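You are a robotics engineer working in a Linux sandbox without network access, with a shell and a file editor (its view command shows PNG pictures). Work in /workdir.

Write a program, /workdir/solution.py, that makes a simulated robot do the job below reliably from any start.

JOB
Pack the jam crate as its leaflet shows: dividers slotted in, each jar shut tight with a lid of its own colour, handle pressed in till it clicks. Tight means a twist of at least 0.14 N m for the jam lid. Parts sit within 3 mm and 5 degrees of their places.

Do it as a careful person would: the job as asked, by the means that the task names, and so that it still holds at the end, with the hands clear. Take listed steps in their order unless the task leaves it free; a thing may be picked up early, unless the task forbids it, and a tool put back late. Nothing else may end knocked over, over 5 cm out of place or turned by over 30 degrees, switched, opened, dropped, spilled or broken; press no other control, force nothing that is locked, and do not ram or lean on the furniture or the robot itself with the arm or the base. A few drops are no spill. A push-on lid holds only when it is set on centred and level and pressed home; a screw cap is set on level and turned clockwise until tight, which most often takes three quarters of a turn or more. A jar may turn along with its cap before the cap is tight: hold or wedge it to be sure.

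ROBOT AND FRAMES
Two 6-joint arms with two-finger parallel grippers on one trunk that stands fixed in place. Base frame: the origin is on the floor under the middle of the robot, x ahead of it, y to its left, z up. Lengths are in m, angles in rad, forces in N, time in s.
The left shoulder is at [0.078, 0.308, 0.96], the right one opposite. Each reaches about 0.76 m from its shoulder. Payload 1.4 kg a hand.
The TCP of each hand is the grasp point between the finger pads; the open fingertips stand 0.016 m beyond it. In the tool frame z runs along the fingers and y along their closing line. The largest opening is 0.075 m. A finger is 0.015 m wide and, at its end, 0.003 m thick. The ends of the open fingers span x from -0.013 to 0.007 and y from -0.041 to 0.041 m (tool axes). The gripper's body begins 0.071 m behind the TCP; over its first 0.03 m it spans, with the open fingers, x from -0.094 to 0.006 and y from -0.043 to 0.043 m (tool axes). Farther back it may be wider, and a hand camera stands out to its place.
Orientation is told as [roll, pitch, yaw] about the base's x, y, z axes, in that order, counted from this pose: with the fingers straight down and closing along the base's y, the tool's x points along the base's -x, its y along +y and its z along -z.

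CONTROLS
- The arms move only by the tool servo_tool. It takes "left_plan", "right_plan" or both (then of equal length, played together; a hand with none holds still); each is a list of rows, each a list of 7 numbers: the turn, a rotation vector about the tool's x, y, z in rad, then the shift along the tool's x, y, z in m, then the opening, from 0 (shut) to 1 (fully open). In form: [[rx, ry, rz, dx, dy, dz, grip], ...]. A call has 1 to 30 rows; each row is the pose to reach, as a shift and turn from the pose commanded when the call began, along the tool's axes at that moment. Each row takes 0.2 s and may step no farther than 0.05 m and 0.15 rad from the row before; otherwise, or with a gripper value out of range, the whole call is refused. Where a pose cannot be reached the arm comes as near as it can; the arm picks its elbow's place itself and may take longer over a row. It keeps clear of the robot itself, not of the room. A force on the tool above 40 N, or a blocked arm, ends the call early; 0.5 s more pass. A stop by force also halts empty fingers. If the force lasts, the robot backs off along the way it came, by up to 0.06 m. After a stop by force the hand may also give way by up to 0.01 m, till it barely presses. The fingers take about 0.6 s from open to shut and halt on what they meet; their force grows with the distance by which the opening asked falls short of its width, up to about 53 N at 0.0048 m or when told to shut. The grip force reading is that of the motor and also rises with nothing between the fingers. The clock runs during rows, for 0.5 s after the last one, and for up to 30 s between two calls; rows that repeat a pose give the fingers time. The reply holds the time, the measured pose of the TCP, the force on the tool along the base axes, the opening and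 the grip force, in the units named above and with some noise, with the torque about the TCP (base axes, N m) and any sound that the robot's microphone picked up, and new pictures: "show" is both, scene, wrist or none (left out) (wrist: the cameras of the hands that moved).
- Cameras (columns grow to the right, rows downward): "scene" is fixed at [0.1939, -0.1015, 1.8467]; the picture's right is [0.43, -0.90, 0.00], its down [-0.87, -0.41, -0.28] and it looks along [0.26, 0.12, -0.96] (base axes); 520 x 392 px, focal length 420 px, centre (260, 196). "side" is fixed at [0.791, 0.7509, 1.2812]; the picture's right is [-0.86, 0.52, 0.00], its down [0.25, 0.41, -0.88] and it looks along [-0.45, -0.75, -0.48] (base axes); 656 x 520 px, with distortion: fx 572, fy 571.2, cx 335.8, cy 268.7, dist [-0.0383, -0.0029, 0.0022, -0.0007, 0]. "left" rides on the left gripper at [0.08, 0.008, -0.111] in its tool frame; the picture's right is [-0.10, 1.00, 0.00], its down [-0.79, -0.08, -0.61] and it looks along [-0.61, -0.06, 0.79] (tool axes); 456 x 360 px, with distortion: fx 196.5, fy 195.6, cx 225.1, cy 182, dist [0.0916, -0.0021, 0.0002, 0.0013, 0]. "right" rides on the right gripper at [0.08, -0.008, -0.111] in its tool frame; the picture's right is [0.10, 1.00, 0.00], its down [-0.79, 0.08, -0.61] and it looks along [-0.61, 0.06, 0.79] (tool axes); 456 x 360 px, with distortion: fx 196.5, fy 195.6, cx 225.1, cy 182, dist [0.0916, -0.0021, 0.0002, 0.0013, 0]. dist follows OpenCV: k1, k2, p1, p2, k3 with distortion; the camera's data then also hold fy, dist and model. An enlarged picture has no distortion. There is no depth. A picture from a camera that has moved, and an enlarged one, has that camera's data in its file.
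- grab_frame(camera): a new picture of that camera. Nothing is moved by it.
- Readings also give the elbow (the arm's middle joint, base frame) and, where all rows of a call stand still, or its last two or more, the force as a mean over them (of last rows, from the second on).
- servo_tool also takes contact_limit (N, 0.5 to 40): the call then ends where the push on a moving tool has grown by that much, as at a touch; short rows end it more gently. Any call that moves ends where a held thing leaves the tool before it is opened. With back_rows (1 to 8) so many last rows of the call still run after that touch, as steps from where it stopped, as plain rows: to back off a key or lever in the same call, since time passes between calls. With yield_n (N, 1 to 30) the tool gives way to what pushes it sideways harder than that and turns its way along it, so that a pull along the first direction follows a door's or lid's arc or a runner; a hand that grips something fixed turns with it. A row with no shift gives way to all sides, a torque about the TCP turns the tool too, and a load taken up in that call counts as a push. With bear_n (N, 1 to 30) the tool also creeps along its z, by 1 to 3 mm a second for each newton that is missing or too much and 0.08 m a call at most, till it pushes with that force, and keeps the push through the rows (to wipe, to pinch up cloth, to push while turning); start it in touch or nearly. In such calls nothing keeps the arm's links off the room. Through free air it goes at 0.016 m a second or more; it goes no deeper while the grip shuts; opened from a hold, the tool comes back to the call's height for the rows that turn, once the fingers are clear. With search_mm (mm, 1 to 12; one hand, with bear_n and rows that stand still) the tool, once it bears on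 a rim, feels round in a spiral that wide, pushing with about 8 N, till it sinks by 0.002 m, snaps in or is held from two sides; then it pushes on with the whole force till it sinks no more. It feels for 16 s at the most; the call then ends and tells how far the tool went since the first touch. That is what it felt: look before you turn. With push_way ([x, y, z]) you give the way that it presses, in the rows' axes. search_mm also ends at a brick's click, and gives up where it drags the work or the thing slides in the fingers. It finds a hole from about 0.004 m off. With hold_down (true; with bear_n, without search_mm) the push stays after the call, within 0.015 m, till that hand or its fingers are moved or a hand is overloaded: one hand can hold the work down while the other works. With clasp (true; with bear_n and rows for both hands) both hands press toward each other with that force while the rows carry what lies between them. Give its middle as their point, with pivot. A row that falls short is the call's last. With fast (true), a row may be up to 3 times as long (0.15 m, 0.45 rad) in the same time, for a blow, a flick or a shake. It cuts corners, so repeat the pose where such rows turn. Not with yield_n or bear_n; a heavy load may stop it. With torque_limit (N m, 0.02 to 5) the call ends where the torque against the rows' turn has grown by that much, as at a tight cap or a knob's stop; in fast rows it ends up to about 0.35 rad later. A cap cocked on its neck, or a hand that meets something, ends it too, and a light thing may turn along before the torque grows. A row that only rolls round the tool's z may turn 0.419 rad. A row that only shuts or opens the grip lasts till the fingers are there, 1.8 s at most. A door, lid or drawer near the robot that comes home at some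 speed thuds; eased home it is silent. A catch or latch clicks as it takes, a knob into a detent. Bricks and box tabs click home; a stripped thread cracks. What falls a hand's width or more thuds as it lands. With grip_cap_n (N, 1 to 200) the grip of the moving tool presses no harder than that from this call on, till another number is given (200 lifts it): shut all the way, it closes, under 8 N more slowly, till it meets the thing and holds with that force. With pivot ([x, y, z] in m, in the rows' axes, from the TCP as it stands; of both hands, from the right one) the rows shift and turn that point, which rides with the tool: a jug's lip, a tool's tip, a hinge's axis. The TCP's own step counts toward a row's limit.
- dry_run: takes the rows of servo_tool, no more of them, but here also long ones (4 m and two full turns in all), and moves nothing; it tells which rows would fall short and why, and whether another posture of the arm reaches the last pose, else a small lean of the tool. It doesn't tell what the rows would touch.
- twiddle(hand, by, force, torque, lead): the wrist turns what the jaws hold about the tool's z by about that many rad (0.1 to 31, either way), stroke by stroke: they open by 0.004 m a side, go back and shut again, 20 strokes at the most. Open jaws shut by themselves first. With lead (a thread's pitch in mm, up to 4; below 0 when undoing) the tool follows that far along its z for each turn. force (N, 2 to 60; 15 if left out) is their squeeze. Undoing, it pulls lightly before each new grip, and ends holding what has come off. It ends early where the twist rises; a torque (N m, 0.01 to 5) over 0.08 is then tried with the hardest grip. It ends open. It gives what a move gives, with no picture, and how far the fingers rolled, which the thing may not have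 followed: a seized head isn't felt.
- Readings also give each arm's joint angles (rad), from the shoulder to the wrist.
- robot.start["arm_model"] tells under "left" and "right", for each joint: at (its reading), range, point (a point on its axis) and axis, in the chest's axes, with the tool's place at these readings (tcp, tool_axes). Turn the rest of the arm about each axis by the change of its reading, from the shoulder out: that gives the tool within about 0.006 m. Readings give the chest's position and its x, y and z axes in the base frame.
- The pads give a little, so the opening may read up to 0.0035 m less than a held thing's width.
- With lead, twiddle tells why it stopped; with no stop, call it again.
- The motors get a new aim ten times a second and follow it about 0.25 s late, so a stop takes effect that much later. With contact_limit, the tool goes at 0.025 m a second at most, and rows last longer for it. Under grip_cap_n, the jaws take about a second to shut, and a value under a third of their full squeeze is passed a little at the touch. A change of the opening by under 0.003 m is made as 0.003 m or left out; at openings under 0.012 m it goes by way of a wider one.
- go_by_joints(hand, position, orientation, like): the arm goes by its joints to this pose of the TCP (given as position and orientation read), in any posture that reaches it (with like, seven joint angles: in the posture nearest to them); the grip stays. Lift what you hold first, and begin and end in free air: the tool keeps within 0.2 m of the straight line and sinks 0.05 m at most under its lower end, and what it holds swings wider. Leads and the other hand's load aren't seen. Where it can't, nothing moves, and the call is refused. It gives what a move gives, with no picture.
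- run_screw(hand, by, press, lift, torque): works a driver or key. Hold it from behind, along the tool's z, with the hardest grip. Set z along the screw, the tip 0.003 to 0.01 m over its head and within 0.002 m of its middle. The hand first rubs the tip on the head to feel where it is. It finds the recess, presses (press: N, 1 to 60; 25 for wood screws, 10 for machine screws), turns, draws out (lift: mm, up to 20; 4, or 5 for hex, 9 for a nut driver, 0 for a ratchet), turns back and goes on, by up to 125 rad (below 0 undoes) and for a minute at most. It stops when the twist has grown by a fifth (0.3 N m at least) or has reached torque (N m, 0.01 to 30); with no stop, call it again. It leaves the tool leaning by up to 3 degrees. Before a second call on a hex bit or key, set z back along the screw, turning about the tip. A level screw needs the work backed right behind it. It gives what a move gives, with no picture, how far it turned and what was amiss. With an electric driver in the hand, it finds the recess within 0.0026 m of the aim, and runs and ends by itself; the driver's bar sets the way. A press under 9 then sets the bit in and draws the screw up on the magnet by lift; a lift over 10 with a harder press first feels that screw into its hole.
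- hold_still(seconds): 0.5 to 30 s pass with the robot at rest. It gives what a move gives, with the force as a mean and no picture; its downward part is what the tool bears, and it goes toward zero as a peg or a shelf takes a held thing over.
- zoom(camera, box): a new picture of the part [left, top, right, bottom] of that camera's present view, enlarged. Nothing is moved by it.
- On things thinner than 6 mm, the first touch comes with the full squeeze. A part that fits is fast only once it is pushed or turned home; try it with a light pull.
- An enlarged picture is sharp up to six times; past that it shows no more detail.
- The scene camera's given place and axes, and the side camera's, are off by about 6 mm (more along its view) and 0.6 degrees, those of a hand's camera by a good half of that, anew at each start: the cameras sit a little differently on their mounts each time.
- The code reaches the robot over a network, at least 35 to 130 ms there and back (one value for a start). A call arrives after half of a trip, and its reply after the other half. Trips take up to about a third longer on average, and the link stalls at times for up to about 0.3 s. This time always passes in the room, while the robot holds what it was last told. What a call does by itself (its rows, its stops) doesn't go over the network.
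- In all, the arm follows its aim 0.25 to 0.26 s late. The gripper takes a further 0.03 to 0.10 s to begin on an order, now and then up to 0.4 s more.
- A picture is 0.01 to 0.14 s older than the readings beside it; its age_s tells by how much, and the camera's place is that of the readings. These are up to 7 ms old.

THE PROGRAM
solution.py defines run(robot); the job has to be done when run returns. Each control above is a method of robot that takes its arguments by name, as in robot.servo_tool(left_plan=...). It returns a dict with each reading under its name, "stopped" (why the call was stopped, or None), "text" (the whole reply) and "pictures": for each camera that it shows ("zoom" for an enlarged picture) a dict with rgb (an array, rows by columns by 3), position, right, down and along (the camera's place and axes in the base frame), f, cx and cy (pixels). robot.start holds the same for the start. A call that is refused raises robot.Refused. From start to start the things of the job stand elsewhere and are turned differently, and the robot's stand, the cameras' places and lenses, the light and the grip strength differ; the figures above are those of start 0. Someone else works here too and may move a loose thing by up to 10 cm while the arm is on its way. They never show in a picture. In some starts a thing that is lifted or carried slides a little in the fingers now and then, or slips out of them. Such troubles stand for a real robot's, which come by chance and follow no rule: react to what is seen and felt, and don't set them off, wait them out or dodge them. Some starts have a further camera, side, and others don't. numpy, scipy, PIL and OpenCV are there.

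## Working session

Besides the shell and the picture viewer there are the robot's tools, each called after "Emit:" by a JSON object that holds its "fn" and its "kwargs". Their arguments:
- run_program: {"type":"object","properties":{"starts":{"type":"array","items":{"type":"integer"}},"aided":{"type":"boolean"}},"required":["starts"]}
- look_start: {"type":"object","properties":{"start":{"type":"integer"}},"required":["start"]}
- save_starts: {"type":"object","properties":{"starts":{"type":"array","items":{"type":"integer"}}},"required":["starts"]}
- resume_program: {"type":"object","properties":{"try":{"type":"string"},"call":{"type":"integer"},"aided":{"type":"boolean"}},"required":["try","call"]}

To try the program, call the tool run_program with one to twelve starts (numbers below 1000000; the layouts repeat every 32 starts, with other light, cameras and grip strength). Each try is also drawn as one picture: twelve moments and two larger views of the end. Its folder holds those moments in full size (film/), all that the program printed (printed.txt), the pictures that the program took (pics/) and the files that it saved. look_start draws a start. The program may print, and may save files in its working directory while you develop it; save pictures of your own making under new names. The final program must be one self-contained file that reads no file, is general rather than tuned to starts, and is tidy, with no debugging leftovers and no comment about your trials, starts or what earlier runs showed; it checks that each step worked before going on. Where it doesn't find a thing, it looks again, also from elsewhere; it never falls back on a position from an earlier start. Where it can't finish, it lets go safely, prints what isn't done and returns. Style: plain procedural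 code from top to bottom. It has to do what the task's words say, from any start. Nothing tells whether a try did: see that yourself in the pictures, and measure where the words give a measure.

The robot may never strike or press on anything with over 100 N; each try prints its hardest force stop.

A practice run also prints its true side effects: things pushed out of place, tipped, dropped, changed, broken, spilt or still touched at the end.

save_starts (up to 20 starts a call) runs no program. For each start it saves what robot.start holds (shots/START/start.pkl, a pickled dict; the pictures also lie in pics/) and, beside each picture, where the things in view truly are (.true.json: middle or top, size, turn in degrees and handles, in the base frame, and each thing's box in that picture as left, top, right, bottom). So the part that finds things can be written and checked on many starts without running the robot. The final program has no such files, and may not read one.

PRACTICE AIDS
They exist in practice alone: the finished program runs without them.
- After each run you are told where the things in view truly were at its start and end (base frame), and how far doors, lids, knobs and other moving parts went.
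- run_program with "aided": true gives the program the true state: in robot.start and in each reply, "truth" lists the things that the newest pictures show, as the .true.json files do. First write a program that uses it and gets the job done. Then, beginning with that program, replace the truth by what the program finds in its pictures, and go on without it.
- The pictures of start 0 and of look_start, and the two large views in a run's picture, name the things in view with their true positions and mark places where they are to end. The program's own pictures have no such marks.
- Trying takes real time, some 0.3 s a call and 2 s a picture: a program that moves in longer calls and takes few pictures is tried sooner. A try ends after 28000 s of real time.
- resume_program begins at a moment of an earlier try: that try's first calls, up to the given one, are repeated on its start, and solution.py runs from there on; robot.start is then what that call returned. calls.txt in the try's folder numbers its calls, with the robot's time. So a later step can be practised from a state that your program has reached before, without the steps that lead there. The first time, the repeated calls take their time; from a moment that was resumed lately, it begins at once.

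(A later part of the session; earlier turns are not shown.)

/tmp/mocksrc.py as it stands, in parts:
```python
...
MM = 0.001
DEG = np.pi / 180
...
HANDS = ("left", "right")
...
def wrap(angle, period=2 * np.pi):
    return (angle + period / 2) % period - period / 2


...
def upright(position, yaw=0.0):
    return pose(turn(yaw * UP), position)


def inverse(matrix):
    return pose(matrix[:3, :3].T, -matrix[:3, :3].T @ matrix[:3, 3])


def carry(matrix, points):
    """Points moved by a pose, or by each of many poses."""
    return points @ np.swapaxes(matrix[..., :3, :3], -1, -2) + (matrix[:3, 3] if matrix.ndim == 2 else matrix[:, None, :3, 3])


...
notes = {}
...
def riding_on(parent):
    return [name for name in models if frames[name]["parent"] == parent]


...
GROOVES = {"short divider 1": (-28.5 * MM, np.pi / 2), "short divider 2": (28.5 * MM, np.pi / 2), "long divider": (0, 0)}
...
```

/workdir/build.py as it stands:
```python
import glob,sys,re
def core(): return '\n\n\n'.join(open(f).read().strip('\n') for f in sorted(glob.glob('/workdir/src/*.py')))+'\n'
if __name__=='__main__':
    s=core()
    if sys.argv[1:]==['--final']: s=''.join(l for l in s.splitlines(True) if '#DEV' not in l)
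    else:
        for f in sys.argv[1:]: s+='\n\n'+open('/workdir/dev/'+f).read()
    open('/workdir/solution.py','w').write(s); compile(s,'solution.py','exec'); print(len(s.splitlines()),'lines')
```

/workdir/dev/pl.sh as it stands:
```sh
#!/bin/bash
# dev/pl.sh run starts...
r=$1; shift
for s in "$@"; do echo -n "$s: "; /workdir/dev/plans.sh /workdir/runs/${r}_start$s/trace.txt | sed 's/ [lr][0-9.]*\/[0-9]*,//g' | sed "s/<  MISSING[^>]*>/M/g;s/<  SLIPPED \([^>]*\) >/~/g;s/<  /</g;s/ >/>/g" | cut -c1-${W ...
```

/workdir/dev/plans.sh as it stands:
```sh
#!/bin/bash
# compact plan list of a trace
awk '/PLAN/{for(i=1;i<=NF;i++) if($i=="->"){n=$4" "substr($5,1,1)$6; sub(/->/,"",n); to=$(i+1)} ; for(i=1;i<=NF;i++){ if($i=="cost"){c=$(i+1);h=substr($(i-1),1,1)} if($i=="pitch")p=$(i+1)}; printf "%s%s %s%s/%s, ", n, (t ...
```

```bash
cd /workdir && cat > dev/e17.py <<'E'
PARTS = [*GROOVES, "handle"]
_say = say
def say(*a):
    if a and a[0] in ('settled', 'entered', 'lower') and notes.get('truth') and any(map(riding_on, HANDS)):
        name = (riding_on('left') + riding_on('right'))[0]
        T = notes['truth'][max(notes['truth'])]
        c = [t for t in T if t['name'] == 'jam crate']; d = [t for t in T if t['name'] == name.rstrip(' 12')]
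        if c and d:
            d = max(d, key=lambda t: t['centre'][2]); C = upright(c[0]['centre'], c[0]['yaw'] * DEG)
            a += ('TRUE', carry(inverse(C), np.array(d['centre'])) / MM, wrap((d['yaw'] - c[0]['yaw']) * DEG, np.pi / 2) / DEG, d['tilt'], max(notes['truth']) - NCALL[0])
    _say(*a)
def stranded(name): return False
E
python3 build.py trace.py e17.py
```

```text
1960 lines
```

Emit:
{"fn": "run_program", "kwargs": {"starts": [65,66,68,71,75,79,13,15,8,10], "aided": true}}

```text
start 65: the program ran to its end; ended at 277 s after 296 calls; force stops 0; side effects: none; picture: runs/030_start65/film.png
truly, at the start (base frame, m): jam crate middle [0.515, -0.08, 0.76], turned -90.0 degrees; short divider middle [0.531, -0.238, 0.763], turned 2.0 degrees; short divider middle [0.533, -0.278, 0.763], turned 2.0 degrees; long divider middle [0.534, -0.318, 0.763], turned 2.0 degrees; strawberry jam jar middle [0.394, 0.095, 0.773], turned -115.0 degrees; strawberry jam jar middle [0.566, 0.087, 0.773], turned 149.0 degrees; apricot jam jar middle [0.477, 0.072, 0.773], turned -93.0 degrees; apricot jam jar middle [0.313, 0.102, 0.773], turned -167.0 degrees; damson jam jar middle [0.368, 0.21, 0.773], turned -16.0 degrees; damson jam jar middle [0.55, 0.193, 0.773], turned -13.0 degrees; jam lid middle [0.392, -0.096, 0.747], turned -126.0 degrees; jam lid middle [0.33, -0.349, 0.747], turned 0.0 degrees; jam lid middle [0.342, -0.001, 0.747], turned 46.0 degrees; jam lid middle [0.408, -0.172, 0.747], turned 89.0 degrees; jam lid middle [0.354, -0.276, 0.747], turned -22.0 degrees; jam lid middle [0.616, -0.174, 0.747], turned -165.0 degrees
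truly, at the end (base frame, m): jam crate middle [0.483, -0.095, 0.76], turned -90.0 degrees; short divider middle [0.484, -0.066, 0.762], turned 0.0 degrees; short divider middle [0.484, -0.123, 0.762], turned 0.0 degrees; long divider middle [0.484, -0.094, 0.762], turned 90.0 degrees; strawberry jam jar middle [0.394, 0.095, 0.773], turned -115.0 degrees; strawberry jam jar middle [0.566, 0.087, 0.773], turned 149.0 degrees; apricot jam jar middle [0.477, 0.072, 0.773], turned -93.0 degrees; apricot jam jar middle [0.313, 0.102, 0.773], turned -167.0 degrees; damson jam jar middle [0.368, 0.21, 0.773], turned -16.0 degrees; damson jam jar middle [0.55, 0.193, 0.773], turned -13.0 degrees; jam lid middle [0.392, -0.096, 0.747], turned -126.0 degrees; jam lid middle [0.33, -0.349, 0.747], turned 0.0 degrees; jam lid middle [0.342, -0.001, 0.747], turned 46.0 degrees; jam lid middle [0.322, -0.088, 0.747], turned 89.0 degrees; jam lid middle [0.354, -0.276, 0.747], turned -22.0 degrees; jam lid middle [0.616, -0.174, 0.747], turned -165.0 degrees
The crate is packed.

start 66: the program ran to its end; ended at 292 s after 308 calls; force stops 0; side effects: none; picture: runs/030_start66/film.png
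truly, at the start (base frame, m): jam crate middle [0.509, 0.021, 0.76], turned -87.0 degrees; short divider middle [0.521, -0.123, 0.763], turned -3.0 degrees; short divider middle [0.519, -0.163, 0.763], turned -3.0 degrees; long divider middle [0.517, -0.203, 0.763], turned -3.0 degrees; strawberry jam jar middle [0.387, 0.211, 0.773], turned -49.0 degrees; strawberry jam jar middle [0.6, 0.301, 0.773], turned 31.0 degrees; apricot jam jar middle [0.471, 0.198, 0.773], turned -74.0 degrees; apricot jam jar middle [0.363, 0.313, 0.773], turned 176.0 degrees; damson jam jar middle [0.604, 0.176, 0.773], turned 74.0 degrees; damson jam jar middle [0.492, 0.301, 0.773], turned -69.0 degrees; jam lid middle [0.617, 0.023, 0.747], turned 17.0 degrees; jam lid middle [0.333, 0.025, 0.747], turned 94.0 degrees; jam lid middle [0.396, 0.023, 0.747], turned -89.0 degrees; jam lid middle [0.648, -0.05, 0.747], turned -55.0 degrees; jam lid middle [0.365, -0.105, 0.747], turned -65.0 degrees; jam lid middle [0.376, 0.13, 0.747], turned -170.0 degrees
truly, at the end (base frame, m): jam crate middle [0.462, 0.013, 0.76], turned -86.0 degrees; short divider middle [0.46, 0.041, 0.762], turned 4.0 degrees; short divider middle [0.464, -0.015, 0.762], turned 4.0 degrees; long divider middle [0.462, 0.013, 0.762], turned 94.0 degrees; strawberry jam jar middle [0.387, 0.211, 0.773], turned -49.0 degrees; strawberry jam jar middle [0.6, 0.301, 0.773], turned 31.0 degrees; apricot jam jar middle [0.471, 0.198, 0.773], turned -74.0 degrees; apricot jam jar middle [0.363, 0.313, 0.773], turned 176.0 degrees; damson jam jar middle [0.604, 0.176, 0.773], turned 74.0 degrees; damson jam jar middle [0.492, 0.301, 0.773], turned -69.0 degrees; jam lid middle [0.617, 0.023, 0.747], turned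 17.0 degrees; jam lid middle [0.333, 0.025, 0.747], turned 94.0 degrees; jam lid middle [0.348, -0.041, 0.747], turned -89.0 degrees; jam lid middle [0.648, -0.05, 0.747], turned -55.0 degrees; jam lid middle [0.365, -0.105, 0.747], turned -65.0 degrees; jam lid middle [0.376, 0.13, 0.747], turned -170.0 degrees
The crate is packed.

start 68: the program ran to its end; ended at 251 s after 300 calls; force stops 0; side effects: none; picture: runs/030_start68/film.png
truly, at the start (base frame, m): jam crate middle [0.461, -0.09, 0.76], turned -89.0 degrees; short divider middle [0.454, -0.245, 0.763], turned 5.0 degrees; short divider middle [0.458, -0.285, 0.763], turned 5.0 degrees; long divider middle [0.461, -0.325, 0.763], turned 5.0 degrees; strawberry jam jar middle [0.347, 0.103, 0.773], turned -99.0 degrees; strawberry jam jar middle [0.512, 0.195, 0.773], turned 84.0 degrees; apricot jam jar middle [0.348, 0.024, 0.773], turned 19.0 degrees; apricot jam jar middle [0.312, 0.21, 0.773], turned -170.0 degrees; damson jam jar middle [0.491, 0.115, 0.773], turned -86.0 degrees; damson jam jar middle [0.423, 0.197, 0.773], turned -3.0 degrees; jam lid middle [0.273, 0.067, 0.747], turned 46.0 degrees; jam lid middle [0.285, -0.356, 0.747], turned -107.0 degrees; jam lid middle [0.577, -0.17, 0.747], turned 99.0 degrees; jam lid middle [0.573, -0.061, 0.747], turned 150.0 degrees; jam lid middle [0.334, -0.149, 0.747], turned 115.0 degrees; jam lid middle [0.312, -0.083, 0.747], turned -179.0 degrees
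truly, at the end (base frame, m): jam crate middle [0.459, -0.088, 0.76], turned -90.0 degrees; short divider middle [0.459, -0.06, 0.762], turned 0.0 degrees; short divider middle [0.46, -0.116, 0.762], turned 0.0 degrees; long divider middle [0.46, -0.088, 0.762], turned 90.0 degrees; strawberry jam jar middle [0.347, 0.103, 0.773], turned -99.0 degrees; strawberry jam jar middle [0.512, 0.195, 0.773], turned 84.0 degrees; apricot jam jar middle [0.348, 0.024, 0.773], turned 19.0 degrees; apricot jam jar middle [0.312, 0.21, 0.773], turned -170.0 degrees; damson jam jar middle [0.491, 0.115, 0.773], turned -86.0 degrees; damson jam jar middle [0.423, 0.197, 0.773], turned -3.0 degrees; jam lid middle [0.273, 0.067, 0.747], turned 46.0 degrees; jam lid middle [0.285, -0.356, 0.747], turned -107.0 degrees; jam lid middle [0.577, -0.17, 0.747], turned 99.0 degrees; jam lid middle [0.573, -0.061, 0.747], turned 150.0 degrees; jam lid middle [0.334, -0.149, 0.747], turned 115.0 degrees; jam lid middle [0.312, -0.083, 0.747], turned -179.0 degrees
The crate is packed.

start 71: the program ran to its end; ended at 277 s after 305 calls; force stops 0; side effects: none; picture: runs/030_start71/film.png
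truly, at the start (base frame, m): jam crate middle [0.479, -0.01, 0.76], turned 8.0 degrees; short divider middle [0.482, -0.136, 0.763], turned 3.0 degrees; short divider middle [0.484, -0.176, 0.763], turned 3.0 degrees; long divider middle [0.486, -0.216, 0.763], turned 3.0 degrees; strawberry jam jar middle [0.294, 0.281, 0.773], turned -33.0 degrees; strawberry jam jar middle [0.544, 0.304, 0.773], turned -96.0 degrees; apricot jam jar middle [0.405, 0.207, 0.773], turned 66.0 degrees; apricot jam jar middle [0.36, 0.118, 0.773], turned 96.0 degrees; damson jam jar middle [0.556, 0.159, 0.773], turned -81.0 degrees; damson jam jar middle [0.438, 0.301, 0.773], turned -15.0 degrees; jam lid middle [0.55, 0.225, 0.747], turned -180.0 degrees; jam lid middle [0.298, -0.252, 0.747], turned -88.0 degrees; jam lid middle [0.476, 0.111, 0.747], turned 150.0 degrees; jam lid middle [0.297, -0.078, 0.747], turned -23.0 degrees; jam lid middle [0.305, -0.158, 0.747], turned -22.0 degrees; jam lid middle [0.297, 0.031, 0.747], turned -172.0 degrees
truly, at the end (base frame, m): jam crate middle [0.432, -0.001, 0.76], turned 8.0 degrees; short divider middle [0.404, -0.004, 0.762], turned 98.0 degrees; short divider middle [0.46, 0.004, 0.762], turned 98.0 degrees; long divider middle [0.433, 0.0, 0.762], turned 8.0 degrees; strawberry jam jar middle [0.294, 0.281, 0.773], turned -33.0 degrees; strawberry jam jar middle [0.544, 0.304, 0.773], turned -96.0 degrees; apricot jam jar middle [0.405, 0.207, 0.773], turned 66.0 degrees; apricot jam jar middle [0.36, 0.118, 0.773], turned 96.0 degrees; damson jam jar middle [0.556, 0.159, 0.773], turned -81.0 degrees; damson jam jar middle [0.438, 0.301, 0.773], turned -15.0 degrees; jam lid middle [0.55, 0.225, 0.747], turned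 -180.0 degrees; jam lid middle [0.298, -0.252, 0.747], turned -88.0 degrees; jam lid middle [0.476, 0.111, 0.747], turned 150.0 degrees; jam lid middle [0.297, -0.078, 0.747], turned -23.0 degrees; jam lid middle [0.305, -0.158, 0.747], turned -22.0 degrees; jam lid middle [0.297, 0.031, 0.747], turned -172.0 degrees
The crate is packed.

start 75: the program ran to its end; ended at 358 s after 374 calls; force stops 0; side effects: none; picture: runs/030_start75/film.png
truly, at the start (base frame, m): jam crate middle [0.528, 0.012, 0.76], turned -90.0 degrees; short divider middle [0.537, -0.146, 0.763], turned -2.0 degrees; short divider middle [0.535, -0.186, 0.763], turned -2.0 degrees; long divider middle [0.533, -0.226, 0.763], turned -2.0 degrees; strawberry jam jar middle [0.424, 0.183, 0.773], turned 100.0 degrees; strawberry jam jar middle [0.597, 0.32, 0.773], turned 90.0 degrees; apricot jam jar middle [0.465, 0.275, 0.773], turned 177.0 degrees; apricot jam jar middle [0.351, 0.302, 0.773], turned 17.0 degrees; damson jam jar middle [0.503, 0.18, 0.773], turned -120.0 degrees; damson jam jar middle [0.391, 0.028, 0.773], turned -8.0 degrees; jam lid middle [0.329, 0.003, 0.747], turned -90.0 degrees; jam lid middle [0.339, -0.244, 0.747], turned -64.0 degrees; jam lid middle [0.314, 0.199, 0.747], turned 54.0 degrees; jam lid middle [0.341, -0.069, 0.747], turned -33.0 degrees; jam lid middle [0.353, -0.145, 0.747], turned -15.0 degrees; jam lid middle [0.416, 0.104, 0.747], turned 114.0 degrees
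truly, at the end (base frame, m): jam crate middle [0.437, -0.006, 0.76], turned -90.0 degrees; short divider middle [0.437, 0.023, 0.762], turned 0.0 degrees; short divider middle [0.437, -0.034, 0.762], turned 0.0 degrees; long divider middle [0.437, -0.005, 0.762], turned 90.0 degrees; strawberry jam jar middle [0.424, 0.183, 0.773], turned 100.0 degrees; strawberry jam jar middle [0.597, 0.32, 0.773], turned 90.0 degrees; apricot jam jar middle [0.465, 0.275, 0.773], turned 177.0 degrees; apricot jam jar middle [0.351, 0.302, 0.773], turned 17.0 degrees; damson jam jar middle [0.503, 0.18, 0.773], turned -120.0 degrees; damson jam jar middle [0.329, 0.087, 0.773], turned -180.0 degrees; jam lid middle [0.329, 0.003, 0.747], turned -90.0 degrees; jam lid middle [0.339, -0.244, 0.747], turned -64.0 degrees; jam lid middle [0.314, 0.199, 0.747], turned 54.0 degrees; jam lid middle [0.341, -0.069, 0.747], turned -33.0 degrees; jam lid middle [0.353, -0.145, 0.747], turned -15.0 degrees; jam lid middle [0.316, 0.147, 0.747], turned 114.0 degrees
The crate is packed.

start 79: the program ran to its end; ended at 290 s after 320 calls; force stops 0; side effects: none; picture: runs/030_start79/film.png
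truly, at the start (base frame, m): jam crate middle [0.531, -0.106, 0.76], turned -92.0 degrees; short divider middle [0.519, -0.263, 0.763], turned 8.0 degrees; short divider middle [0.525, -0.302, 0.763], turned 8.0 degrees; long divider middle [0.531, -0.342, 0.763], turned 8.0 degrees; strawberry jam jar middle [0.4, 0.019, 0.773], turned -128.0 degrees; strawberry jam jar middle [0.588, 0.141, 0.773], turned 48.0 degrees; apricot jam jar middle [0.401, 0.13, 0.773], turned -156.0 degrees; apricot jam jar middle [0.322, 0.115, 0.773], turned -165.0 degrees; damson jam jar middle [0.584, 0.061, 0.773], turned 93.0 degrees; damson jam jar middle [0.495, 0.142, 0.773], turned 135.0 degrees; jam lid middle [0.367, -0.253, 0.747], turned 157.0 degrees; jam lid middle [0.347, -0.431, 0.747], turned -2.0 degrees; jam lid middle [0.391, -0.17, 0.747], turned -68.0 degrees; jam lid middle [0.374, -0.09, 0.747], turned 137.0 degrees; jam lid middle [0.348, -0.332, 0.747], turned 0.0 degrees; jam lid middle [0.474, 0.063, 0.747], turned 97.0 degrees
truly, at the end (base frame, m): jam crate middle [0.486, -0.126, 0.76], turned -92.0 degrees; short divider middle [0.487, -0.097, 0.762], turned -2.0 degrees; short divider middle [0.485, -0.154, 0.762], turned -2.0 degrees; long divider middle [0.486, -0.125, 0.762], turned 88.0 degrees; strawberry jam jar middle [0.4, 0.019, 0.773], turned -128.0 degrees; strawberry jam jar middle [0.588, 0.141, 0.773], turned 48.0 degrees; apricot jam jar middle [0.401, 0.13, 0.773], turned -156.0 degrees; apricot jam jar middle [0.322, 0.115, 0.773], turned -165.0 degrees; damson jam jar middle [0.584, 0.061, 0.773], turned 93.0 degrees; damson jam jar middle [0.495, 0.142, 0.773], turned 135.0 degrees; jam lid middle [0.367, -0.253, 0.747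], turned 157.0 degrees; jam lid middle [0.347, -0.431, 0.747], turned -2.0 degrees; jam lid middle [0.391, -0.17, 0.747], turned -68.0 degrees; jam lid middle [0.374, -0.09, 0.747], turned 137.0 degrees; jam lid middle [0.348, -0.332, 0.747], turned 0.0 degrees; jam lid middle [0.474, 0.063, 0.747], turned 97.0 degrees
The crate is packed.

start 13: the program ran to its end; ended at 402 s after 435 calls; force stops 0; side effects: none; picture: runs/030_start13/film.png
truly, at the start (base frame, m): jam crate middle [0.625, -0.09, 0.76], turned 92.0 degrees; short divider middle [0.579, -0.248, 0.763], turned 0.0 degrees; short divider middle [0.579, -0.288, 0.763], turned 0.0 degrees; long divider middle [0.579, -0.328, 0.763], turned 0.0 degrees; strawberry jam jar middle [0.479, 0.004, 0.773], turned 24.0 degrees; strawberry jam jar middle [0.387, 0.057, 0.773], turned -139.0 degrees; apricot jam jar middle [0.469, 0.113, 0.773], turned 13.0 degrees; apricot jam jar middle [0.598, 0.108, 0.773], turned -102.0 degrees; damson jam jar middle [0.407, 0.232, 0.773], turned 4.0 degrees; damson jam jar middle [0.517, -0.086, 0.773], turned 177.0 degrees; jam lid middle [0.377, 0.166, 0.747], turned 1.0 degrees; jam lid middle [0.405, -0.347, 0.747], turned -77.0 degrees; jam lid middle [0.357, -0.094, 0.747], turned -81.0 degrees; jam lid middle [0.469, -0.161, 0.747], turned -30.0 degrees; jam lid middle [0.423, -0.267, 0.747], turned 162.0 degrees; jam lid middle [0.426, -0.095, 0.747], turned 80.0 degrees
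truly, at the end (base frame, m): jam crate middle [0.484, -0.107, 0.76], turned 93.0 degrees; short divider middle [0.483, -0.078, 0.762], turned 3.0 degrees; short divider middle [0.486, -0.135, 0.762], turned 3.0 degrees; long divider middle [0.484, -0.107, 0.762], turned 93.0 degrees; strawberry jam jar middle [0.461, 0.035, 0.773], turned 0.0 degrees; strawberry jam jar middle [0.387, 0.057, 0.773], turned -139.0 degrees; apricot jam jar middle [0.469, 0.113, 0.773], turned 13.0 degrees; apricot jam jar middle [0.598, 0.108, 0.773], turned -102.0 degrees; damson jam jar middle [0.407, 0.232, 0.773], turned 4.0 degrees; damson jam jar middle [0.377, -0.219, 0.773], turned -180.0 degrees; jam lid middle [0.377, 0.166, 0.747], turned 1.0 degrees; jam lid middle [0.405, -0.347, 0.747], turned -77.0 degrees; jam lid middle [0.357, -0.094, 0.747], turned -81.0 degrees; jam lid middle [0.364, -0.158, 0.747], turned -30.0 degrees; jam lid middle [0.423, -0.267, 0.747], turned 162.0 degrees; jam lid middle [0.369, -0.029, 0.747], turned 80.0 degrees
The crate is packed.

start 15: the program ran to its end; ended at 481 s after 579 calls; force stops 0; side effects: none; picture: runs/030_start15/film.png
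truly, at the start (base frame, m): jam crate middle [0.531, -0.106, 0.76], turned -92.0 degrees; short divider middle [0.519, -0.263, 0.763], turned 8.0 degrees; short divider middle [0.525, -0.302, 0.763], turned 8.0 degrees; long divider middle [0.531, -0.342, 0.763], turned 8.0 degrees; strawberry jam jar middle [0.4, 0.019, 0.773], turned -128.0 degrees; strawberry jam jar middle [0.588, 0.141, 0.773], turned 48.0 degrees; apricot jam jar middle [0.401, 0.13, 0.773], turned -156.0 degrees; apricot jam jar middle [0.322, 0.115, 0.773], turned -165.0 degrees; damson jam jar middle [0.584, 0.061, 0.773], turned 93.0 degrees; damson jam jar middle [0.495, 0.142, 0.773], turned 135.0 degrees; jam lid middle [0.367, -0.253, 0.747], turned 157.0 degrees; jam lid middle [0.347, -0.431, 0.747], turned -2.0 degrees; jam lid middle [0.391, -0.17, 0.747], turned -68.0 degrees; jam lid middle [0.374, -0.09, 0.747], turned 137.0 degrees; jam lid middle [0.348, -0.332, 0.747], turned 0.0 degrees; jam lid middle [0.474, 0.063, 0.747], turned 97.0 degrees
truly, at the end (base frame, m): jam crate middle [0.493, -0.122, 0.76], turned -91.0 degrees; short divider middle [0.493, -0.094, 0.762], turned -1.0 degrees; short divider middle [0.493, -0.15, 0.762], turned -1.0 degrees; long divider middle [0.493, -0.122, 0.762], turned 89.0 degrees; strawberry jam jar middle [0.4, 0.019, 0.773], turned -128.0 degrees; strawberry jam jar middle [0.588, 0.141, 0.773], turned 48.0 degrees; apricot jam jar middle [0.401, 0.13, 0.773], turned -156.0 degrees; apricot jam jar middle [0.322, 0.115, 0.773], turned -165.0 degrees; damson jam jar middle [0.584, 0.061, 0.773], turned 93.0 degrees; damson jam jar middle [0.495, 0.142, 0.773], turned 135.0 degrees; jam lid middle [0.367, -0.253, 0.747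], turned 157.0 degrees; jam lid middle [0.347, -0.431, 0.747], turned -2.0 degrees; jam lid middle [0.391, -0.17, 0.747], turned -68.0 degrees; jam lid middle [0.374, -0.09, 0.747], turned 137.0 degrees; jam lid middle [0.348, -0.332, 0.747], turned 0.0 degrees; jam lid middle [0.474, 0.063, 0.747], turned 97.0 degrees
The crate is packed.

start 8: the program ran to its end; ended at 346 s after 360 calls; force stops 0; side effects: none; picture: runs/030_start8/film.png
truly, at the start (base frame, m): jam crate middle [0.545, -0.096, 0.76], turned -91.0 degrees; short divider middle [0.538, -0.246, 0.763], turned -2.0 degrees; short divider middle [0.537, -0.286, 0.763], turned -2.0 degrees; long divider middle [0.536, -0.326, 0.763], turned -2.0 degrees; strawberry jam jar middle [0.41, 0.088, 0.773], turned -56.0 degrees; strawberry jam jar middle [0.564, 0.228, 0.773], turned -102.0 degrees; apricot jam jar middle [0.662, -0.155, 0.773], turned -5.0 degrees; apricot jam jar middle [0.482, 0.191, 0.773], turned 92.0 degrees; damson jam jar middle [0.568, 0.082, 0.773], turned 146.0 degrees; damson jam jar middle [0.35, 0.199, 0.773], turned 171.0 degrees; jam lid middle [0.383, -0.076, 0.747], turned -92.0 degrees; jam lid middle [0.365, -0.349, 0.747], turned 60.0 degrees; jam lid middle [0.42, -0.14, 0.747], turned 1.0 degrees; jam lid middle [0.341, -0.181, 0.747], turned -47.0 degrees; jam lid middle [0.387, -0.279, 0.747], turned 165.0 degrees; jam lid middle [0.374, 0.01, 0.747], turned -91.0 degrees
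truly, at the end (base frame, m): jam crate middle [0.484, -0.109, 0.76], turned -91.0 degrees; short divider middle [0.484, -0.081, 0.762], turned -1.0 degrees; short divider middle [0.483, -0.137, 0.762], turned -1.0 degrees; long divider middle [0.484, -0.109, 0.762], turned 89.0 degrees; strawberry jam jar middle [0.41, 0.088, 0.773], turned -56.0 degrees; strawberry jam jar middle [0.564, 0.228, 0.773], turned -102.0 degrees; apricot jam jar middle [0.662, -0.155, 0.773], turned -5.0 degrees; apricot jam jar middle [0.482, 0.191, 0.773], turned 92.0 degrees; damson jam jar middle [0.568, 0.082, 0.773], turned 146.0 degrees; damson jam jar middle [0.35, 0.199, 0.773], turned 171.0 degrees; jam lid middle [0.383, -0.076, 0.747], turned -92.0 degrees; jam lid middle [0.365, -0.349, 0.747], turned 60.0 degrees; jam lid middle [0.315, -0.091, 0.747], turned 0.0 degrees; jam lid middle [0.341, -0.181, 0.747], turned -47.0 degrees; jam lid middle [0.387, -0.279, 0.747], turned 165.0 degrees; jam lid middle [0.374, 0.01, 0.747], turned -91.0 degrees
The crate is packed.

start 10: the program ran to its end; ended at 253 s after 266 calls; force stops 0; side effects: none; picture: runs/030_start10/film.png
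truly, at the start (base frame, m): jam crate middle [0.502, -0.085, 0.76], turned -94.0 degrees; short divider middle [0.474, -0.24, 0.763], turned 5.0 degrees; short divider middle [0.477, -0.28, 0.763], turned 5.0 degrees; long divider middle [0.481, -0.32, 0.763], turned 5.0 degrees; strawberry jam jar middle [0.343, 0.065, 0.773], turned 92.0 degrees; strawberry jam jar middle [0.505, 0.231, 0.773], turned 85.0 degrees; apricot jam jar middle [0.427, 0.077, 0.773], turned 94.0 degrees; apricot jam jar middle [0.277, 0.205, 0.773], turned 147.0 degrees; damson jam jar middle [0.545, 0.14, 0.773], turned 6.0 degrees; damson jam jar middle [0.423, 0.155, 0.773], turned -77.0 degrees; jam lid middle [0.288, -0.094, 0.747], turned -10.0 degrees; jam lid middle [0.289, -0.356, 0.747], turned 117.0 degrees; jam lid middle [0.266, 0.015, 0.747], turned -130.0 degrees; jam lid middle [0.379, -0.155, 0.747], turned -20.0 degrees; jam lid middle [0.294, -0.281, 0.747], turned 23.0 degrees; jam lid middle [0.362, -0.039, 0.747], turned -90.0 degrees
truly, at the end (base frame, m): jam crate middle [0.479, -0.099, 0.76], turned -94.0 degrees; short divider middle [0.481, -0.071, 0.762], turned -4.0 degrees; short divider middle [0.477, -0.127, 0.762], turned -4.0 degrees; long divider middle [0.48, -0.099, 0.762], turned 86.0 degrees; strawberry jam jar middle [0.343, 0.065, 0.773], turned 92.0 degrees; strawberry jam jar middle [0.505, 0.231, 0.773], turned 85.0 degrees; apricot jam jar middle [0.427, 0.077, 0.773], turned 94.0 degrees; apricot jam jar middle [0.277, 0.205, 0.773], turned 147.0 degrees; damson jam jar middle [0.545, 0.14, 0.773], turned 6.0 degrees; damson jam jar middle [0.423, 0.155, 0.773], turned -77.0 degrees; jam lid middle [0.288, -0.094, 0.747], turned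 -10.0 degrees; jam lid middle [0.289, -0.356, 0.747], turned 117.0 degrees; jam lid middle [0.266, 0.015, 0.747], turned -130.0 degrees; jam lid middle [0.379, -0.155, 0.747], turned -20.0 degrees; jam lid middle [0.294, -0.281, 0.747], turned 23.0 degrees; jam lid middle [0.362, -0.039, 0.747], turned -90.0 degrees
The crate is packed.
```

```bash
cd /workdir && dev/pl.sh 030 65 66 68 71 75 79 13 15 8 10; for s in 65 66 68 71 75 79 13 15 8 10; do echo "== $s feel:" $(grep -c "\] feel" runs/030_start$s/trace.txt); grep -E "PLAN (short|long|handle)|settled|entered|scene handle" runs/030_start$s/trace.txt | sed 's/^\[[0-9]* [0-9]*s\] //; s/  */ /g; s/-> crate.*//; s/PLAN //; s/ divider//; s/settled \[[^ ]* *[^ ]* *[^ ]* */S[/' | tr '\n' ' ' | sed 's/short [12] /\n s /g; s/long /\n l /g; s/handle  /\n h /g' | cut -c1-260; done
```

```text
65: Lo2* CRATE* short1 short2 long handle 
66: Lo2* CRATE* short1 short2 long handle 
68: MM<LOST Lpurple 2>short1 short2 long handle 
71: MM<LOST Lred 1>CRATE* short1 short2 long handle 
75: Jp2* Lp2* CRATE* short1 short2 long handle 
79: CRATE* short1 short2 long handle 
13: Lp2* Lo1* Jp2* Jr1* CRATE* short1 short2 long handle 
15: CRATE* short1 short2 long handle ~~~<SB 29>~~~handle 
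8: Lo2* CRATE* short1 short2 long handle 
10: short1 short2 CRATE* long handle 
== 65 feel: 0

 s  S[-0.6 -0.3 37.8] TRUE [-28. -1. 39.] 0.0 0 0 
 s  S[0.2 -0.3 38.1] TRUE [29. 1. 41.] 0.0 0 0 
 l  S[0.3 0.2 39.3] TRUE [ 1. 0. 41.] 0.0 0 0 
 h fit scene handle q 0.67 n 145 moved [-0.3 0.1 0.1 1.4 -0.8 2.3] other 0.65  S[0.7 -0.1 26.5] 
== 66 feel: 0

 s  S[0.2 -0.3 0.4 39.2] TRUE [-29.1 -1. 41. ] 0.0 0 0 
 s  S[-0.8 0.3 39.4] TRUE [29.1 0.5 41. ] 0.0 0 0 
 l  S[0. -0.6 -0.1 39.5] TRUE [-0.1 -1. 41. ] 1.0000000000000142 1 0 
 h fit scene handle q 0.71 n 72 moved [ 0.3 0. -0.2 -0.4 -0.4 -0. ] other 0.70  S[0.2 -0.2 0.2 23.6] 
== 68 feel: 0

 s  S[0.5 -0.4 39.7] TRUE [-29. 0.5 40. ] -0.9999999999999887 0 0 
 s  S[-0.1 0.1 -0.3 39.5] TRUE [29. 0.5 41. ] -0.9999999999999887 0 0 
 l  S[0.1 -0.1 0.3 40. ] TRUE [-1. 0. 42.] 1.0000000000000142 0 0 
 h fit scene handle q 0.35 n 89 moved [ 0.5 0. 0.2 1. 1.4 -0.2] other 0.41  S[0.2 0.6 0.3 24.9] 
== 71 feel: 0

 s  S[-0.2 -0. 40.4] TRUE [-28.3 -0.1 42. ] 0.0 0 0 
 s  S[-0.2 -0.3 39.7] TRUE [29.6 1.9 40. ] 0.0 1 0 
 l  S[-0. -0.4 41.3] TRUE [ 1. -0.1 43. ] 0.0 0 0 
 h fit scene handle q 0.70 n 67 moved [ 0.2 0.7 0.2 -0.4 1.2 0.2] other 0.70  S[0.1 -0.2 23.8] 
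== 75 feel: 27

 s  S[-0.2 -0.5 -0.3 37.7] TRUE [-29. 0. 39.] -0.9999999999999887 0 0 
 s  S[-0. 0.2 39.6] TRUE [28. 0. 41.] 0.0 0 0 
 l  S[0.1 -0. 38.8] TRUE [-2. 0. 41.] 0.0 0 0 S[0.1 -0.6 39.9] TRUE [-2. 1. 42.] 1.0000000000000142 0 0 
 h fit scene handle q 0.40 n 173 moved [-0.5 0.3 0.1 1.6 -1.2 0.6] other 0.45  S[-0. 0.3 0.2 25.3] 
== 79 feel: 27

 s  S[-0.1 0.5 40. ] TRUE [-28. 0. 41.] 0.0 0 0 
 s  S[-0.6 -0.5 38.6] TRUE [29. 0. 40.] 0.0 0 0 
 l  S[0.3 -0.4 38.7] TRUE [-2. -0.1 40. ] 0.0 0 0 S[0.3 -0.1 0. 37.2] TRUE [ 0. -0. 39.] 0.0 1 0 
 h fit scene handle q 0.65 n 171 moved [ 0.8 -0.3 -0.2 1.3 0.8 -1.2] other 0.65  S[-0.1 0.3 0.7 25.1] 
== 13 feel: 27

 s  S[0.1 -0.3 0.3 37.2] TRUE [28. -0.5 38. ] 0.0 0 0 
 s  S[0. 0.8 -0.7 38.7] TRUE [-28. 0.5 40. ] 0.0 0 0 
 l  S[0. -0. 0.7 38.4] TRUE [ 2. 0.9 41. ] 0.0 0 0 S[-0. -1.1 -0. 39. ] TRUE [ 1. -0.1 42. ] 0.0 1 0 
 h fit scene handle q 0.67 n 120 moved [ 0.1 0.2 0.2 -0.2 -0.8 -0.5] other 0.67  S[0.1 0. 0.5 27.4] 
== 15 feel: 166

 s  S[-0.5 -0.5 37.3] TRUE [-28. 0.5 39. ] -0.9999999999999887 0 0 entered [ 0.1 -0. 0.1 -1.9 -0.5 26.2] TRUE [-28. -0.5 28. ] 0.0 0 0 
 s  S[-0.6 -0.5 38.2] TRUE [28. -0.5 40. ] 0.0 0 0 entered [ 0.3 -0.1 -0.1 0.3 1.3 34.4] TRUE [27. 0.5 36. ] -0.9999999999999887 0 0 entered [-0.1 0.5 -0. 0.3 -2.4 28.7] TRUE [28. 0.5 31. ] 0.0 0 0 
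 l  S[0. -0.5 0.7 38.1] TRUE [-3. -0.1 39. ] 0.0 0 0 S[0.1 0. 0.1 39.3] TRUE [-0. 2. 40.] 0.0 1 0 
 h fit scene handle q 0.67 n 172 moved [-0.4 0.1 -0.1 0.9 -1. 1.2] other 0.67  S[0.6 -2.3 27.7] fit scene handle q 0.66 n 172 moved [ 0.2 -2.4 -0.2 -2.4 1.2 -1.8] other 0.25  S[-0.4 0. 25.4] fit scene handle q 0.69 n 172 moved [ 0.1 -0.9 -0.2 5.7 0.1 -0.7] oth
 h fit scene handle q 0.69 n 174 moved [-0.7 0.1 0. -1. -1.1 1.4] other 0.69  S[0. 0.1 0.4 24.2] 
== 8 feel: 44

 s  S[0.1 0.5 0.4 40.4] TRUE [-30. 0.5 42. ] 0.0 0 0 entered [-0.6 0.2 0.1 1.6 0.2 27.8] TRUE [-29. -0.5 29. ] 0.0 1 0 
 s  S[0.1 0.2 38.7] TRUE [28. 0.5 40. ] 0.0 0 0 
 l  S[0. 0.6 0. 37.6] TRUE [-1. -1. 39.] 0.0 0 0 S[-0.3 -0.7 40.4] TRUE [ 2. 0. 42.] 0.0 0 0 entered [ 0.1 0.1 0. 0.3 0.1 27.6] TRUE [ 1. 1. 30.] 0.0 0 0 
 h fit scene handle q 0.64 n 170 moved [ 0.1 -0.3 -0.1 0.8 0.2 -0.1] other 0.64  S[0. 0.5 -0. 24.3] 
== 10 feel: 1

 s  S[-0. 0.5 -0.4 39.2] TRUE [-30.1 -0.1 40. ] 0.0 0 0 entered [-0.3 0.2 0.2 -0.7 0.3 27.7] TRUE [-28.1 0. 29. ] 0.0 0 0 
 s  S[0.1 0.2 39.7] TRUE [29. 1. 41.] 0.0 0 0 
 l  S[-0. 0.3 -0. 38.6] TRUE [-1.9 -1.1 40. ] 0.0 0 0 
 h fit scene handle q 0.68 n 14 moved [ 0.4 -0.1 0. 0.3 0.3 -0.2] other 0.66  S[0.2 -0.3 0.1 23.6] 
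```

```bash
cd /workdir && n=$(grep -n "PLAN long" runs/030_start79/trace.txt | head -1 | cut -d: -f1); sed -n "$n,+62p" runs/030_start79/trace.txt | grep -v -E "bare|scene crate" | cut -c1-125 | sed 's/  */ /g'; n=$(grep -n "deliver handle" runs/030_start15/trace.txt | head -1 | cut -d: -f1); sed -n "$n,+48p" runs/030_start15/trace.txt | cut -c1-125 | sed 's/  */ /g'
```

```text
[173 165s] PLAN long divider -> crate right cost 3.1 pitch 7 [0. 0.]
[177 167s] fit right rack q 0.72 n 400 moved [-0.3 -0.1 0.1 1.3 -2. 1.3] other 0.72 
[178 167s] fit right long divider q 0.93 n 102 moved [-0.2 0.1 -0.1 0. -0. 0.6] other 0.93 
[180 170s] fit right long divider q 0.97 n 73 moved [ 0.2 0.1 0.1 -0.1 1.2 -0.1] 
[186 174s] fit right long divider q 0.91 n 75 moved [0.3 0.1 0.1 0.6 0.9 0.6] 
[186 174s] before close [ 0.1 -0.1 0. 0. -0.8 1. ]
[187 176s] width 0.003
[190 178s] fit right long divider q 0.63 n 62 moved [-0.1 0.2 -0.1 -0.6 -0. 0.1] other 0.63 
[190 178s] deliver long divider crate 0.0
[192 182s] fit right long divider q 0.74 n 62 moved [-0.1 -0. -0.1 -0.2 -0.2 -0.1] other 0.77 
[193 182s] fit right crate q 0.77 n 380 moved [-0.3 -0.2 0.2 -1.3 -0.6 -0.1] other 0.77 
[195 184s] fit right crate q 0.77 n 362 moved [-0.2 0.1 -0. -0.1 0.2 -0.4] 
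[196 184s] fit right long divider q 0.77 n 62 moved [-0.1 -0. -0.1 -0.1 -0.1 -0.2] other 0.78 
[200 188s] settled [-0. -0.1 0.2 0.3 -0.4 38.7] TRUE [-2. -0.1 40. ] 0.0 0 0
[201 188s] lower [ 0.1 0.1 -0.3 0.8 0.7 37.1] lag 1.4 [-8.4, -4.3, 0.1] TRUE [-2. -1.1 39. ] 0.0 0 0
[202 189s] lower [ 0.2 -0.2 0.1 0.3 0.3 35.7] lag 3.0 [1.0, 0.1, 1.5] TRUE [-3. -1.1 37. ] 0.0 0 0
[203 190s] lower [ 0.2 0.1 0.2 0.6 0.9 34.3] lag 4.6 [-10.8, -5.1, 1.4] TRUE [-3. -1.1 36. ] 0.0 1 0
[204 191s] lower [-0.1 -0.2 -0.1 0.5 0.4 34.3] lag 7.6 [3.6, 0.7, 3.2] TRUE [-3. -1.1 36. ] 0.0 1 0
[205 192s] lower [-0. -0.2 -0.1 -0.5 -0.5 34.3] lag 10.6 [4.7, 1.5, 4.0] TRUE [-3. -1.1 36. ] 0.0 1 0
[206 192s] feel [ 0.2 -0.1 -0.1 -0.3 -0.7 33.9] [-12.7, -5.3, 3.2]
[207 193s] feel [ 0.2 -0.1 0.1 1.3 0. 34.3] [-3.2, -1.9, 4.3]
[208 194s] feel [ 0. -0.2 0.2 1.6 0. 34.5] [6.3, 2.9, 4.9]
[209 195s] feel [-0.3 -0.4 0. 1. -0.2 34. ] [2.8, 0.7, 5.2]
[210 196s] feel [-0.4 -0.4 -0. 0. -0.6 33.8] [1.7, 0.6, 3.9]
[211 196s] feel [-0.4 -0.4 0. -0.8 -1.4 33.6] [-1.4, 0.1, 3.3]
[212 197s] feel [-0. -0.2 0.1 -0.6 -1.6 33.7] [-5.7, -1.2, 3.5]
[213 198s] feel [ 0.3 -0. 0.1 -0. -1.6 33.8] [-4.1, -1.6, 4.2]
[214 199s] feel [ 0.5 -0. 0.2 1.2 -1.1 34.1] [-4.7, -1.6, 2.8]
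[215 200s] feel [ 0.2 -0.2 0.2 2.3 -0.5 34.4] [7.7, 2.8, 4.7]
[216 200s] feel [-0.3 -0.4 0.1 2.3 -0.1 33.8] [3.3, 0.2, 4.0]
[217 201s] feel [-0.9 -0.6 0.1 2.1 -0.4 33.5] [6.4, 2.5, 4.8]
[218 202s] feel [-1. -0.7 -0.1 0.4 -1.2 32.7] [0.3, 0.0, 4.6]
[219 203s] feel [-0.8 -0.6 0.1 -0.3 -1.7 33. ] [-3.4, -0.6, 3.4]
[220 204s] feel [-0.2 -0.4 0.2 0.1 -2.4 33.1] [-4.7, -0.7, 2.9]
[221 204s] feel [ 0.3 -0.1 0.3 1.9 -2.2 33.8] [0.4, -0.7, 2.4]
[222 205s] feel [ 0.4 -0.1 0.2 2.7 -1.7 33.5] [-2.4, -1.6, 3.6]
[223 206s] feel [ 0.2 -0.2 -0.2 3.1 -0.9 33.6] [-1.8, -2.0, 3.1]
[224 207s] feel [-0.5 -0.6 -0.2 3.2 -0.8 33.2] [3.8, 0.5, 4.7]
[225 207s] feel [-1.1 -0.9 -0.3 2.9 -0.7 32.7] [4.9, 1.9, 4.3]
[226 208s] feel [-1.2 -0.9 -0.2 0.8 -1.9 32.4] [3.7, 3.0, 3.7]
[227 209s] feel [-0.8 -0.9 0.1 0.5 -2.9 32.2] [-4.3, -1.3, 2.8]
[228 210s] feel [ 0. -0.5 0.3 0.5 -3.6 32.6] [-13.1, -4.8, 3.3]
[229 210s] feel [ 0.5 -0.2 0.2 1.3 -3.9 33. ] [-5.8, -3.1, 2.5]
[230 211s] feel [ 0.5 -0.3 0.2 3.9 -3. 33. ] [-4.5, -3.7, 4.0]
[231 212s] feel [ 0.3 -0.4 -0.2 4.3 -2.3 33.2] [4.8, -0.8, 5.5]
[232 213s] feel [-0.6 -0.9 -0.3 4.2 -1.6 32.6] [4.3, 1.9, 4.4]
[235 215s] fit right long divider q 0.68 n 62 moved [-0. -0. 0. -0.1 -0. -0.2] other 0.70 
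[236 215s] fit right crate q 0.79 n 367 moved [-0.1 -0.1 -0.2 -0.6 0. 0.2] other 0.79 
[238 217s] fit right crate q 0.79 n 351 moved [-0.1 0. -0.3 1.5 1. -0.2] 
[239 217s] fit right long divider q 0.72 n 62 moved [-0. -0. -0. -0. -0.1 -0.2] other 0.74 
[244 221s] settled [ 0. -0. 0.3 -0.1 0. 37.2] TRUE [ 0. -0. 39.] 0.0 1 0
[245 222s] lower [-0.1 -0.1 -0.3 -0.3 -0.9 37.6] lag 3.3 [4.6, 1.7, 0.0] TRUE [ 0. -0. 39.] 0.0 1 0
[246 223s] lower [-0.2 -0.2 -0.2 1. -0.6 35.1] lag 3.8 [0.7, -0.4, 0.8] TRUE [ 0. -0. 37.] 0.0 1 0
[247 224s] lower [ 0. 0.1 0.1 -0.4 0.8 32.4] lag 4.2 [-3.9, -1.4, 0.0] TRUE [ 0. -1. 34.] 0.0 1 0
[248 224s] lower [-0.1 -0.1 0. -0. 0.2 28.6] lag 3.3 [2.0, 0.4, 0.5] TRUE [ 0. -1. 30.] 0.0 1 0
[249 225s] lower [ 0.1 0.1 -0. 0.3 0.3 26. ] lag 0.5 [-8.4, -4.3, 0.3] TRUE [ 0. -1. 28.] 0.0 1 0
[250 226s] lower [ 0. -0. -0.2 -0.6 -0.5 22.1] lag -0.5 [-9.2, -4.3, -0.1] TRUE [ 0. -1. 24.] 0.0 1 0
[251 227s] lower [-0.1 -0. 0. 1. -0.1 20.6] lag 1.0 [-7.1, -5.2, 0.9] TRUE [ 0. -0. 23.] 0.0 1 0
[252 228s] lower [-0.2 -0. -0.1 -0. -0.3 18.2] lag 1.6 [2.8, 1.4, 0.2] TRUE [ 0. -1. 20.] 0.0 1 0
[253 228s] lower [ 0.2 0.1 0.3 -0.9 -0.3 14.4] lag 0.8 [-3.4, -0.8, 0.4] TRUE [ 0. 0. 16.] 0.0 1 0
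[254 229s] lower [ 0. -0. 0.2 0.1 0.6 10.5] lag -0.1 [0.4, 0.0, 1.0] TRUE [ 0. 0. 12.] 0.0 1 0
[295 260s] deliver handle crate 0.0
[297 264s] fit right handle q 0.52 n 59 moved [-0. -0.1 0.1 0.2 -0.3 -0.2] other 0.54 
[298 264s] fit right crate q 0.81 n 308 moved [-0.2 0. 0. -2.7 -0.6 0.1] other 0.81 
[300 266s] fit right crate q 0.82 n 308 moved [-0.1 -0. 0. -0.6 0.1 0.4] 
[301 266s] fit right handle q 0.51 n 58 moved [-0. -0.1 -0.1 0.1 -0. -0.1] other 0.46 
[302 266s] fit scene crate q 0.65 n 445 moved [-0. 0. -0.1 -0.4 0.4 -0.5] other 0.65 
[303 266s] fit scene handle q 0.67 n 172 moved [-0.4 0.1 -0.1 0.9 -1. 1.2] other 0.67 
[313 275s] settled [-0.3 -0.1 0. 0.6 -2.3 27.7]
[314 276s] lower [-0.3 -0.2 0.1 1.6 -1.6 26.6] lag 1.9 [5.8, 1.7, 4.4]
[315 276s] lower [-0.4 -0.2 0.1 2.2 -1.2 24.5] lag 2.8 [-10.1, -3.2, 0.6]
[316 277s] lower [-0.5 -0.4 0.2 2.8 -1.7 24.5] lag 5.8 [-0.9, 1.6, 4.0]
[317 278s] lower [-0.4 -0.4 0.2 2.8 -2. 24.4] lag 8.7 [0.6, 2.0, 6.1]
[318 279s] feel [-0.3 -0.2 0.1 2.6 -1.6 24. ] [-9.0, -0.9, 2.1]
[319 280s] feel [-0.4 -0.4 0.2 3.7 -1.8 23.7] [1.5, 0.3, 5.6]
[320 280s] feel [-0.7 -0.5 0.2 3.8 -1.9 23.8] [7.3, 4.1, 8.1]
[321 281s] feel [-0.8 -0.4 0.1 3. -1.6 23.7] [-0.2, 1.4, 5.1]
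[322 282s] feel [-0.9 -0.5 0.2 3.2 -2.1 24. ] [3.9, 3.8, 6.0]
[323 283s] feel [-0.6 -0.5 0.1 3.3 -2. 23.6] [-3.7, 2.1, 3.9]
[324 283s] feel [-0.1 -0.5 0. 3.1 -1.9 23.5] [-9.1, -0.7, 2.8]
[325 284s] feel [ 0.1 -0.4 -0.1 3.2 -2.3 23.7] [-6.4, -0.5, 2.6]
[326 285s] feel [ 0.1 -0.4 0.1 3.4 -2.3 23.9] [0.7, 0.9, 4.6]
[327 286s] feel [-0.2 -0.5 0.1 4.1 -2.1 23.8] [4.0, 2.4, 6.9]
[328 286s] feel [-0.6 -0.7 0.1 4.7 -1.6 23.9] [4.2, 1.3, 5.5]
[329 287s] feel [-0.7 -0.8 0.1 3.8 -1.7 23.4] [-2.3, 0.2, 5.5]
[330 288s] feel [-0.7 -0.8 0.1 3.5 -1.7 23.5] [0.7, 2.5, 4.8]
[331 289s] feel [-0.5 -0.8 0. 3.4 -1.5 23.6] [-3.9, 1.3, 3.6]
[332 290s] feel [-0.3 -0.7 -0. 3.4 -3. 23.9] [7.8, 4.1, 7.9]
[333 290s] feel [ 0.2 -0.5 -0.1 3.7 -2.3 23.5] [-0.3, 0.3, 6.5]
[334 291s] feel [ 0.3 -0.5 0. 4.3 -1.8 23.9] [-7.8, -2.4, 3.3]
[335 292s] feel [-0.1 -0.6 0.2 5.9 -1.4 23.9] [4.2, 0.8, 7.7]
[336 293s] feel [-0.6 -0.8 0.1 5. -1.4 24.2] [11.3, 4.4, 7.2]
[337 294s] feel [-1.1 -0.9 0. 4.2 -1.8 23.9] [4.0, 1.9, 6.5]
[338 294s] feel [-1. -0.9 0.1 3.4 -1.3 23.5] [-2.1, 2.1, 5.5]
[339 295s] feel [-0.6 -0.8 0.1 2.9 -1.1 23.3] [-12.3, -2.3, 2.5]
[340 296s] feel [ 0. -0.8 -0. 3.2 -2.3 23.8] [-7.1, -0.2, 3.3]
[341 297s] feel [ 0.4 -0.8 -0. 3.6 -2.4 23.7] [-3.5, -0.4, 3.8]
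[342 298s] feel [ 0.5 -0.7 -0. 4.6 -1.9 23.8] [-4.1, -2.6, 3.9]
[343 298s] feel [-0.1 -0.8 0.2 6.4 -1.2 24.3] [11.8, 3.6, 8.5]
[344 299s] feel [-0.8 -0.9 0.2 6.3 -1.1 23.9] [5.3, 1.1, 6.1]
[348 302s] fit right handle q 0.58 n 69 moved [ 0.1 5.8 0.5 -5.4 -0.5 3.4] other 0.43 
[348 302s] SLIPPED handle
[349 302s] fit right crate q 0.82 n 325 moved [-0.2 -0.2 0.3 2.8 -0.4 -0.1] other 0.82 
[351 304s] fit right crate q 0.83 n 291 moved [ 0.1 0.3 -0.1 1.2 1.4 0.6] 
[352 304s] fit right handle q 0.40 n 68 moved [ 0. -0.3 -0. 0.8 -0. -0.9] other 0.40 
[353 304s] fit scene crate q 0.60 n 448 moved [-0. 0.2 0.2 2.2 -0.4 0.1] other 0.62 
[354 304s] fit scene handle q 0.66 n 172 moved [ 0.2 -2.4 -0.2 -2.4 1.2 -1.8] other 0.25 
[354 304s] SLIPPED handle
[362 311s] settled [-0.1 0.3 0. -0.4 0. 25.4]
[363 312s] lower [ 0.1 0.2 -0. -0.8 0.7 23.1] lag 0.7 [2.0, 0.7, 0.2]
```

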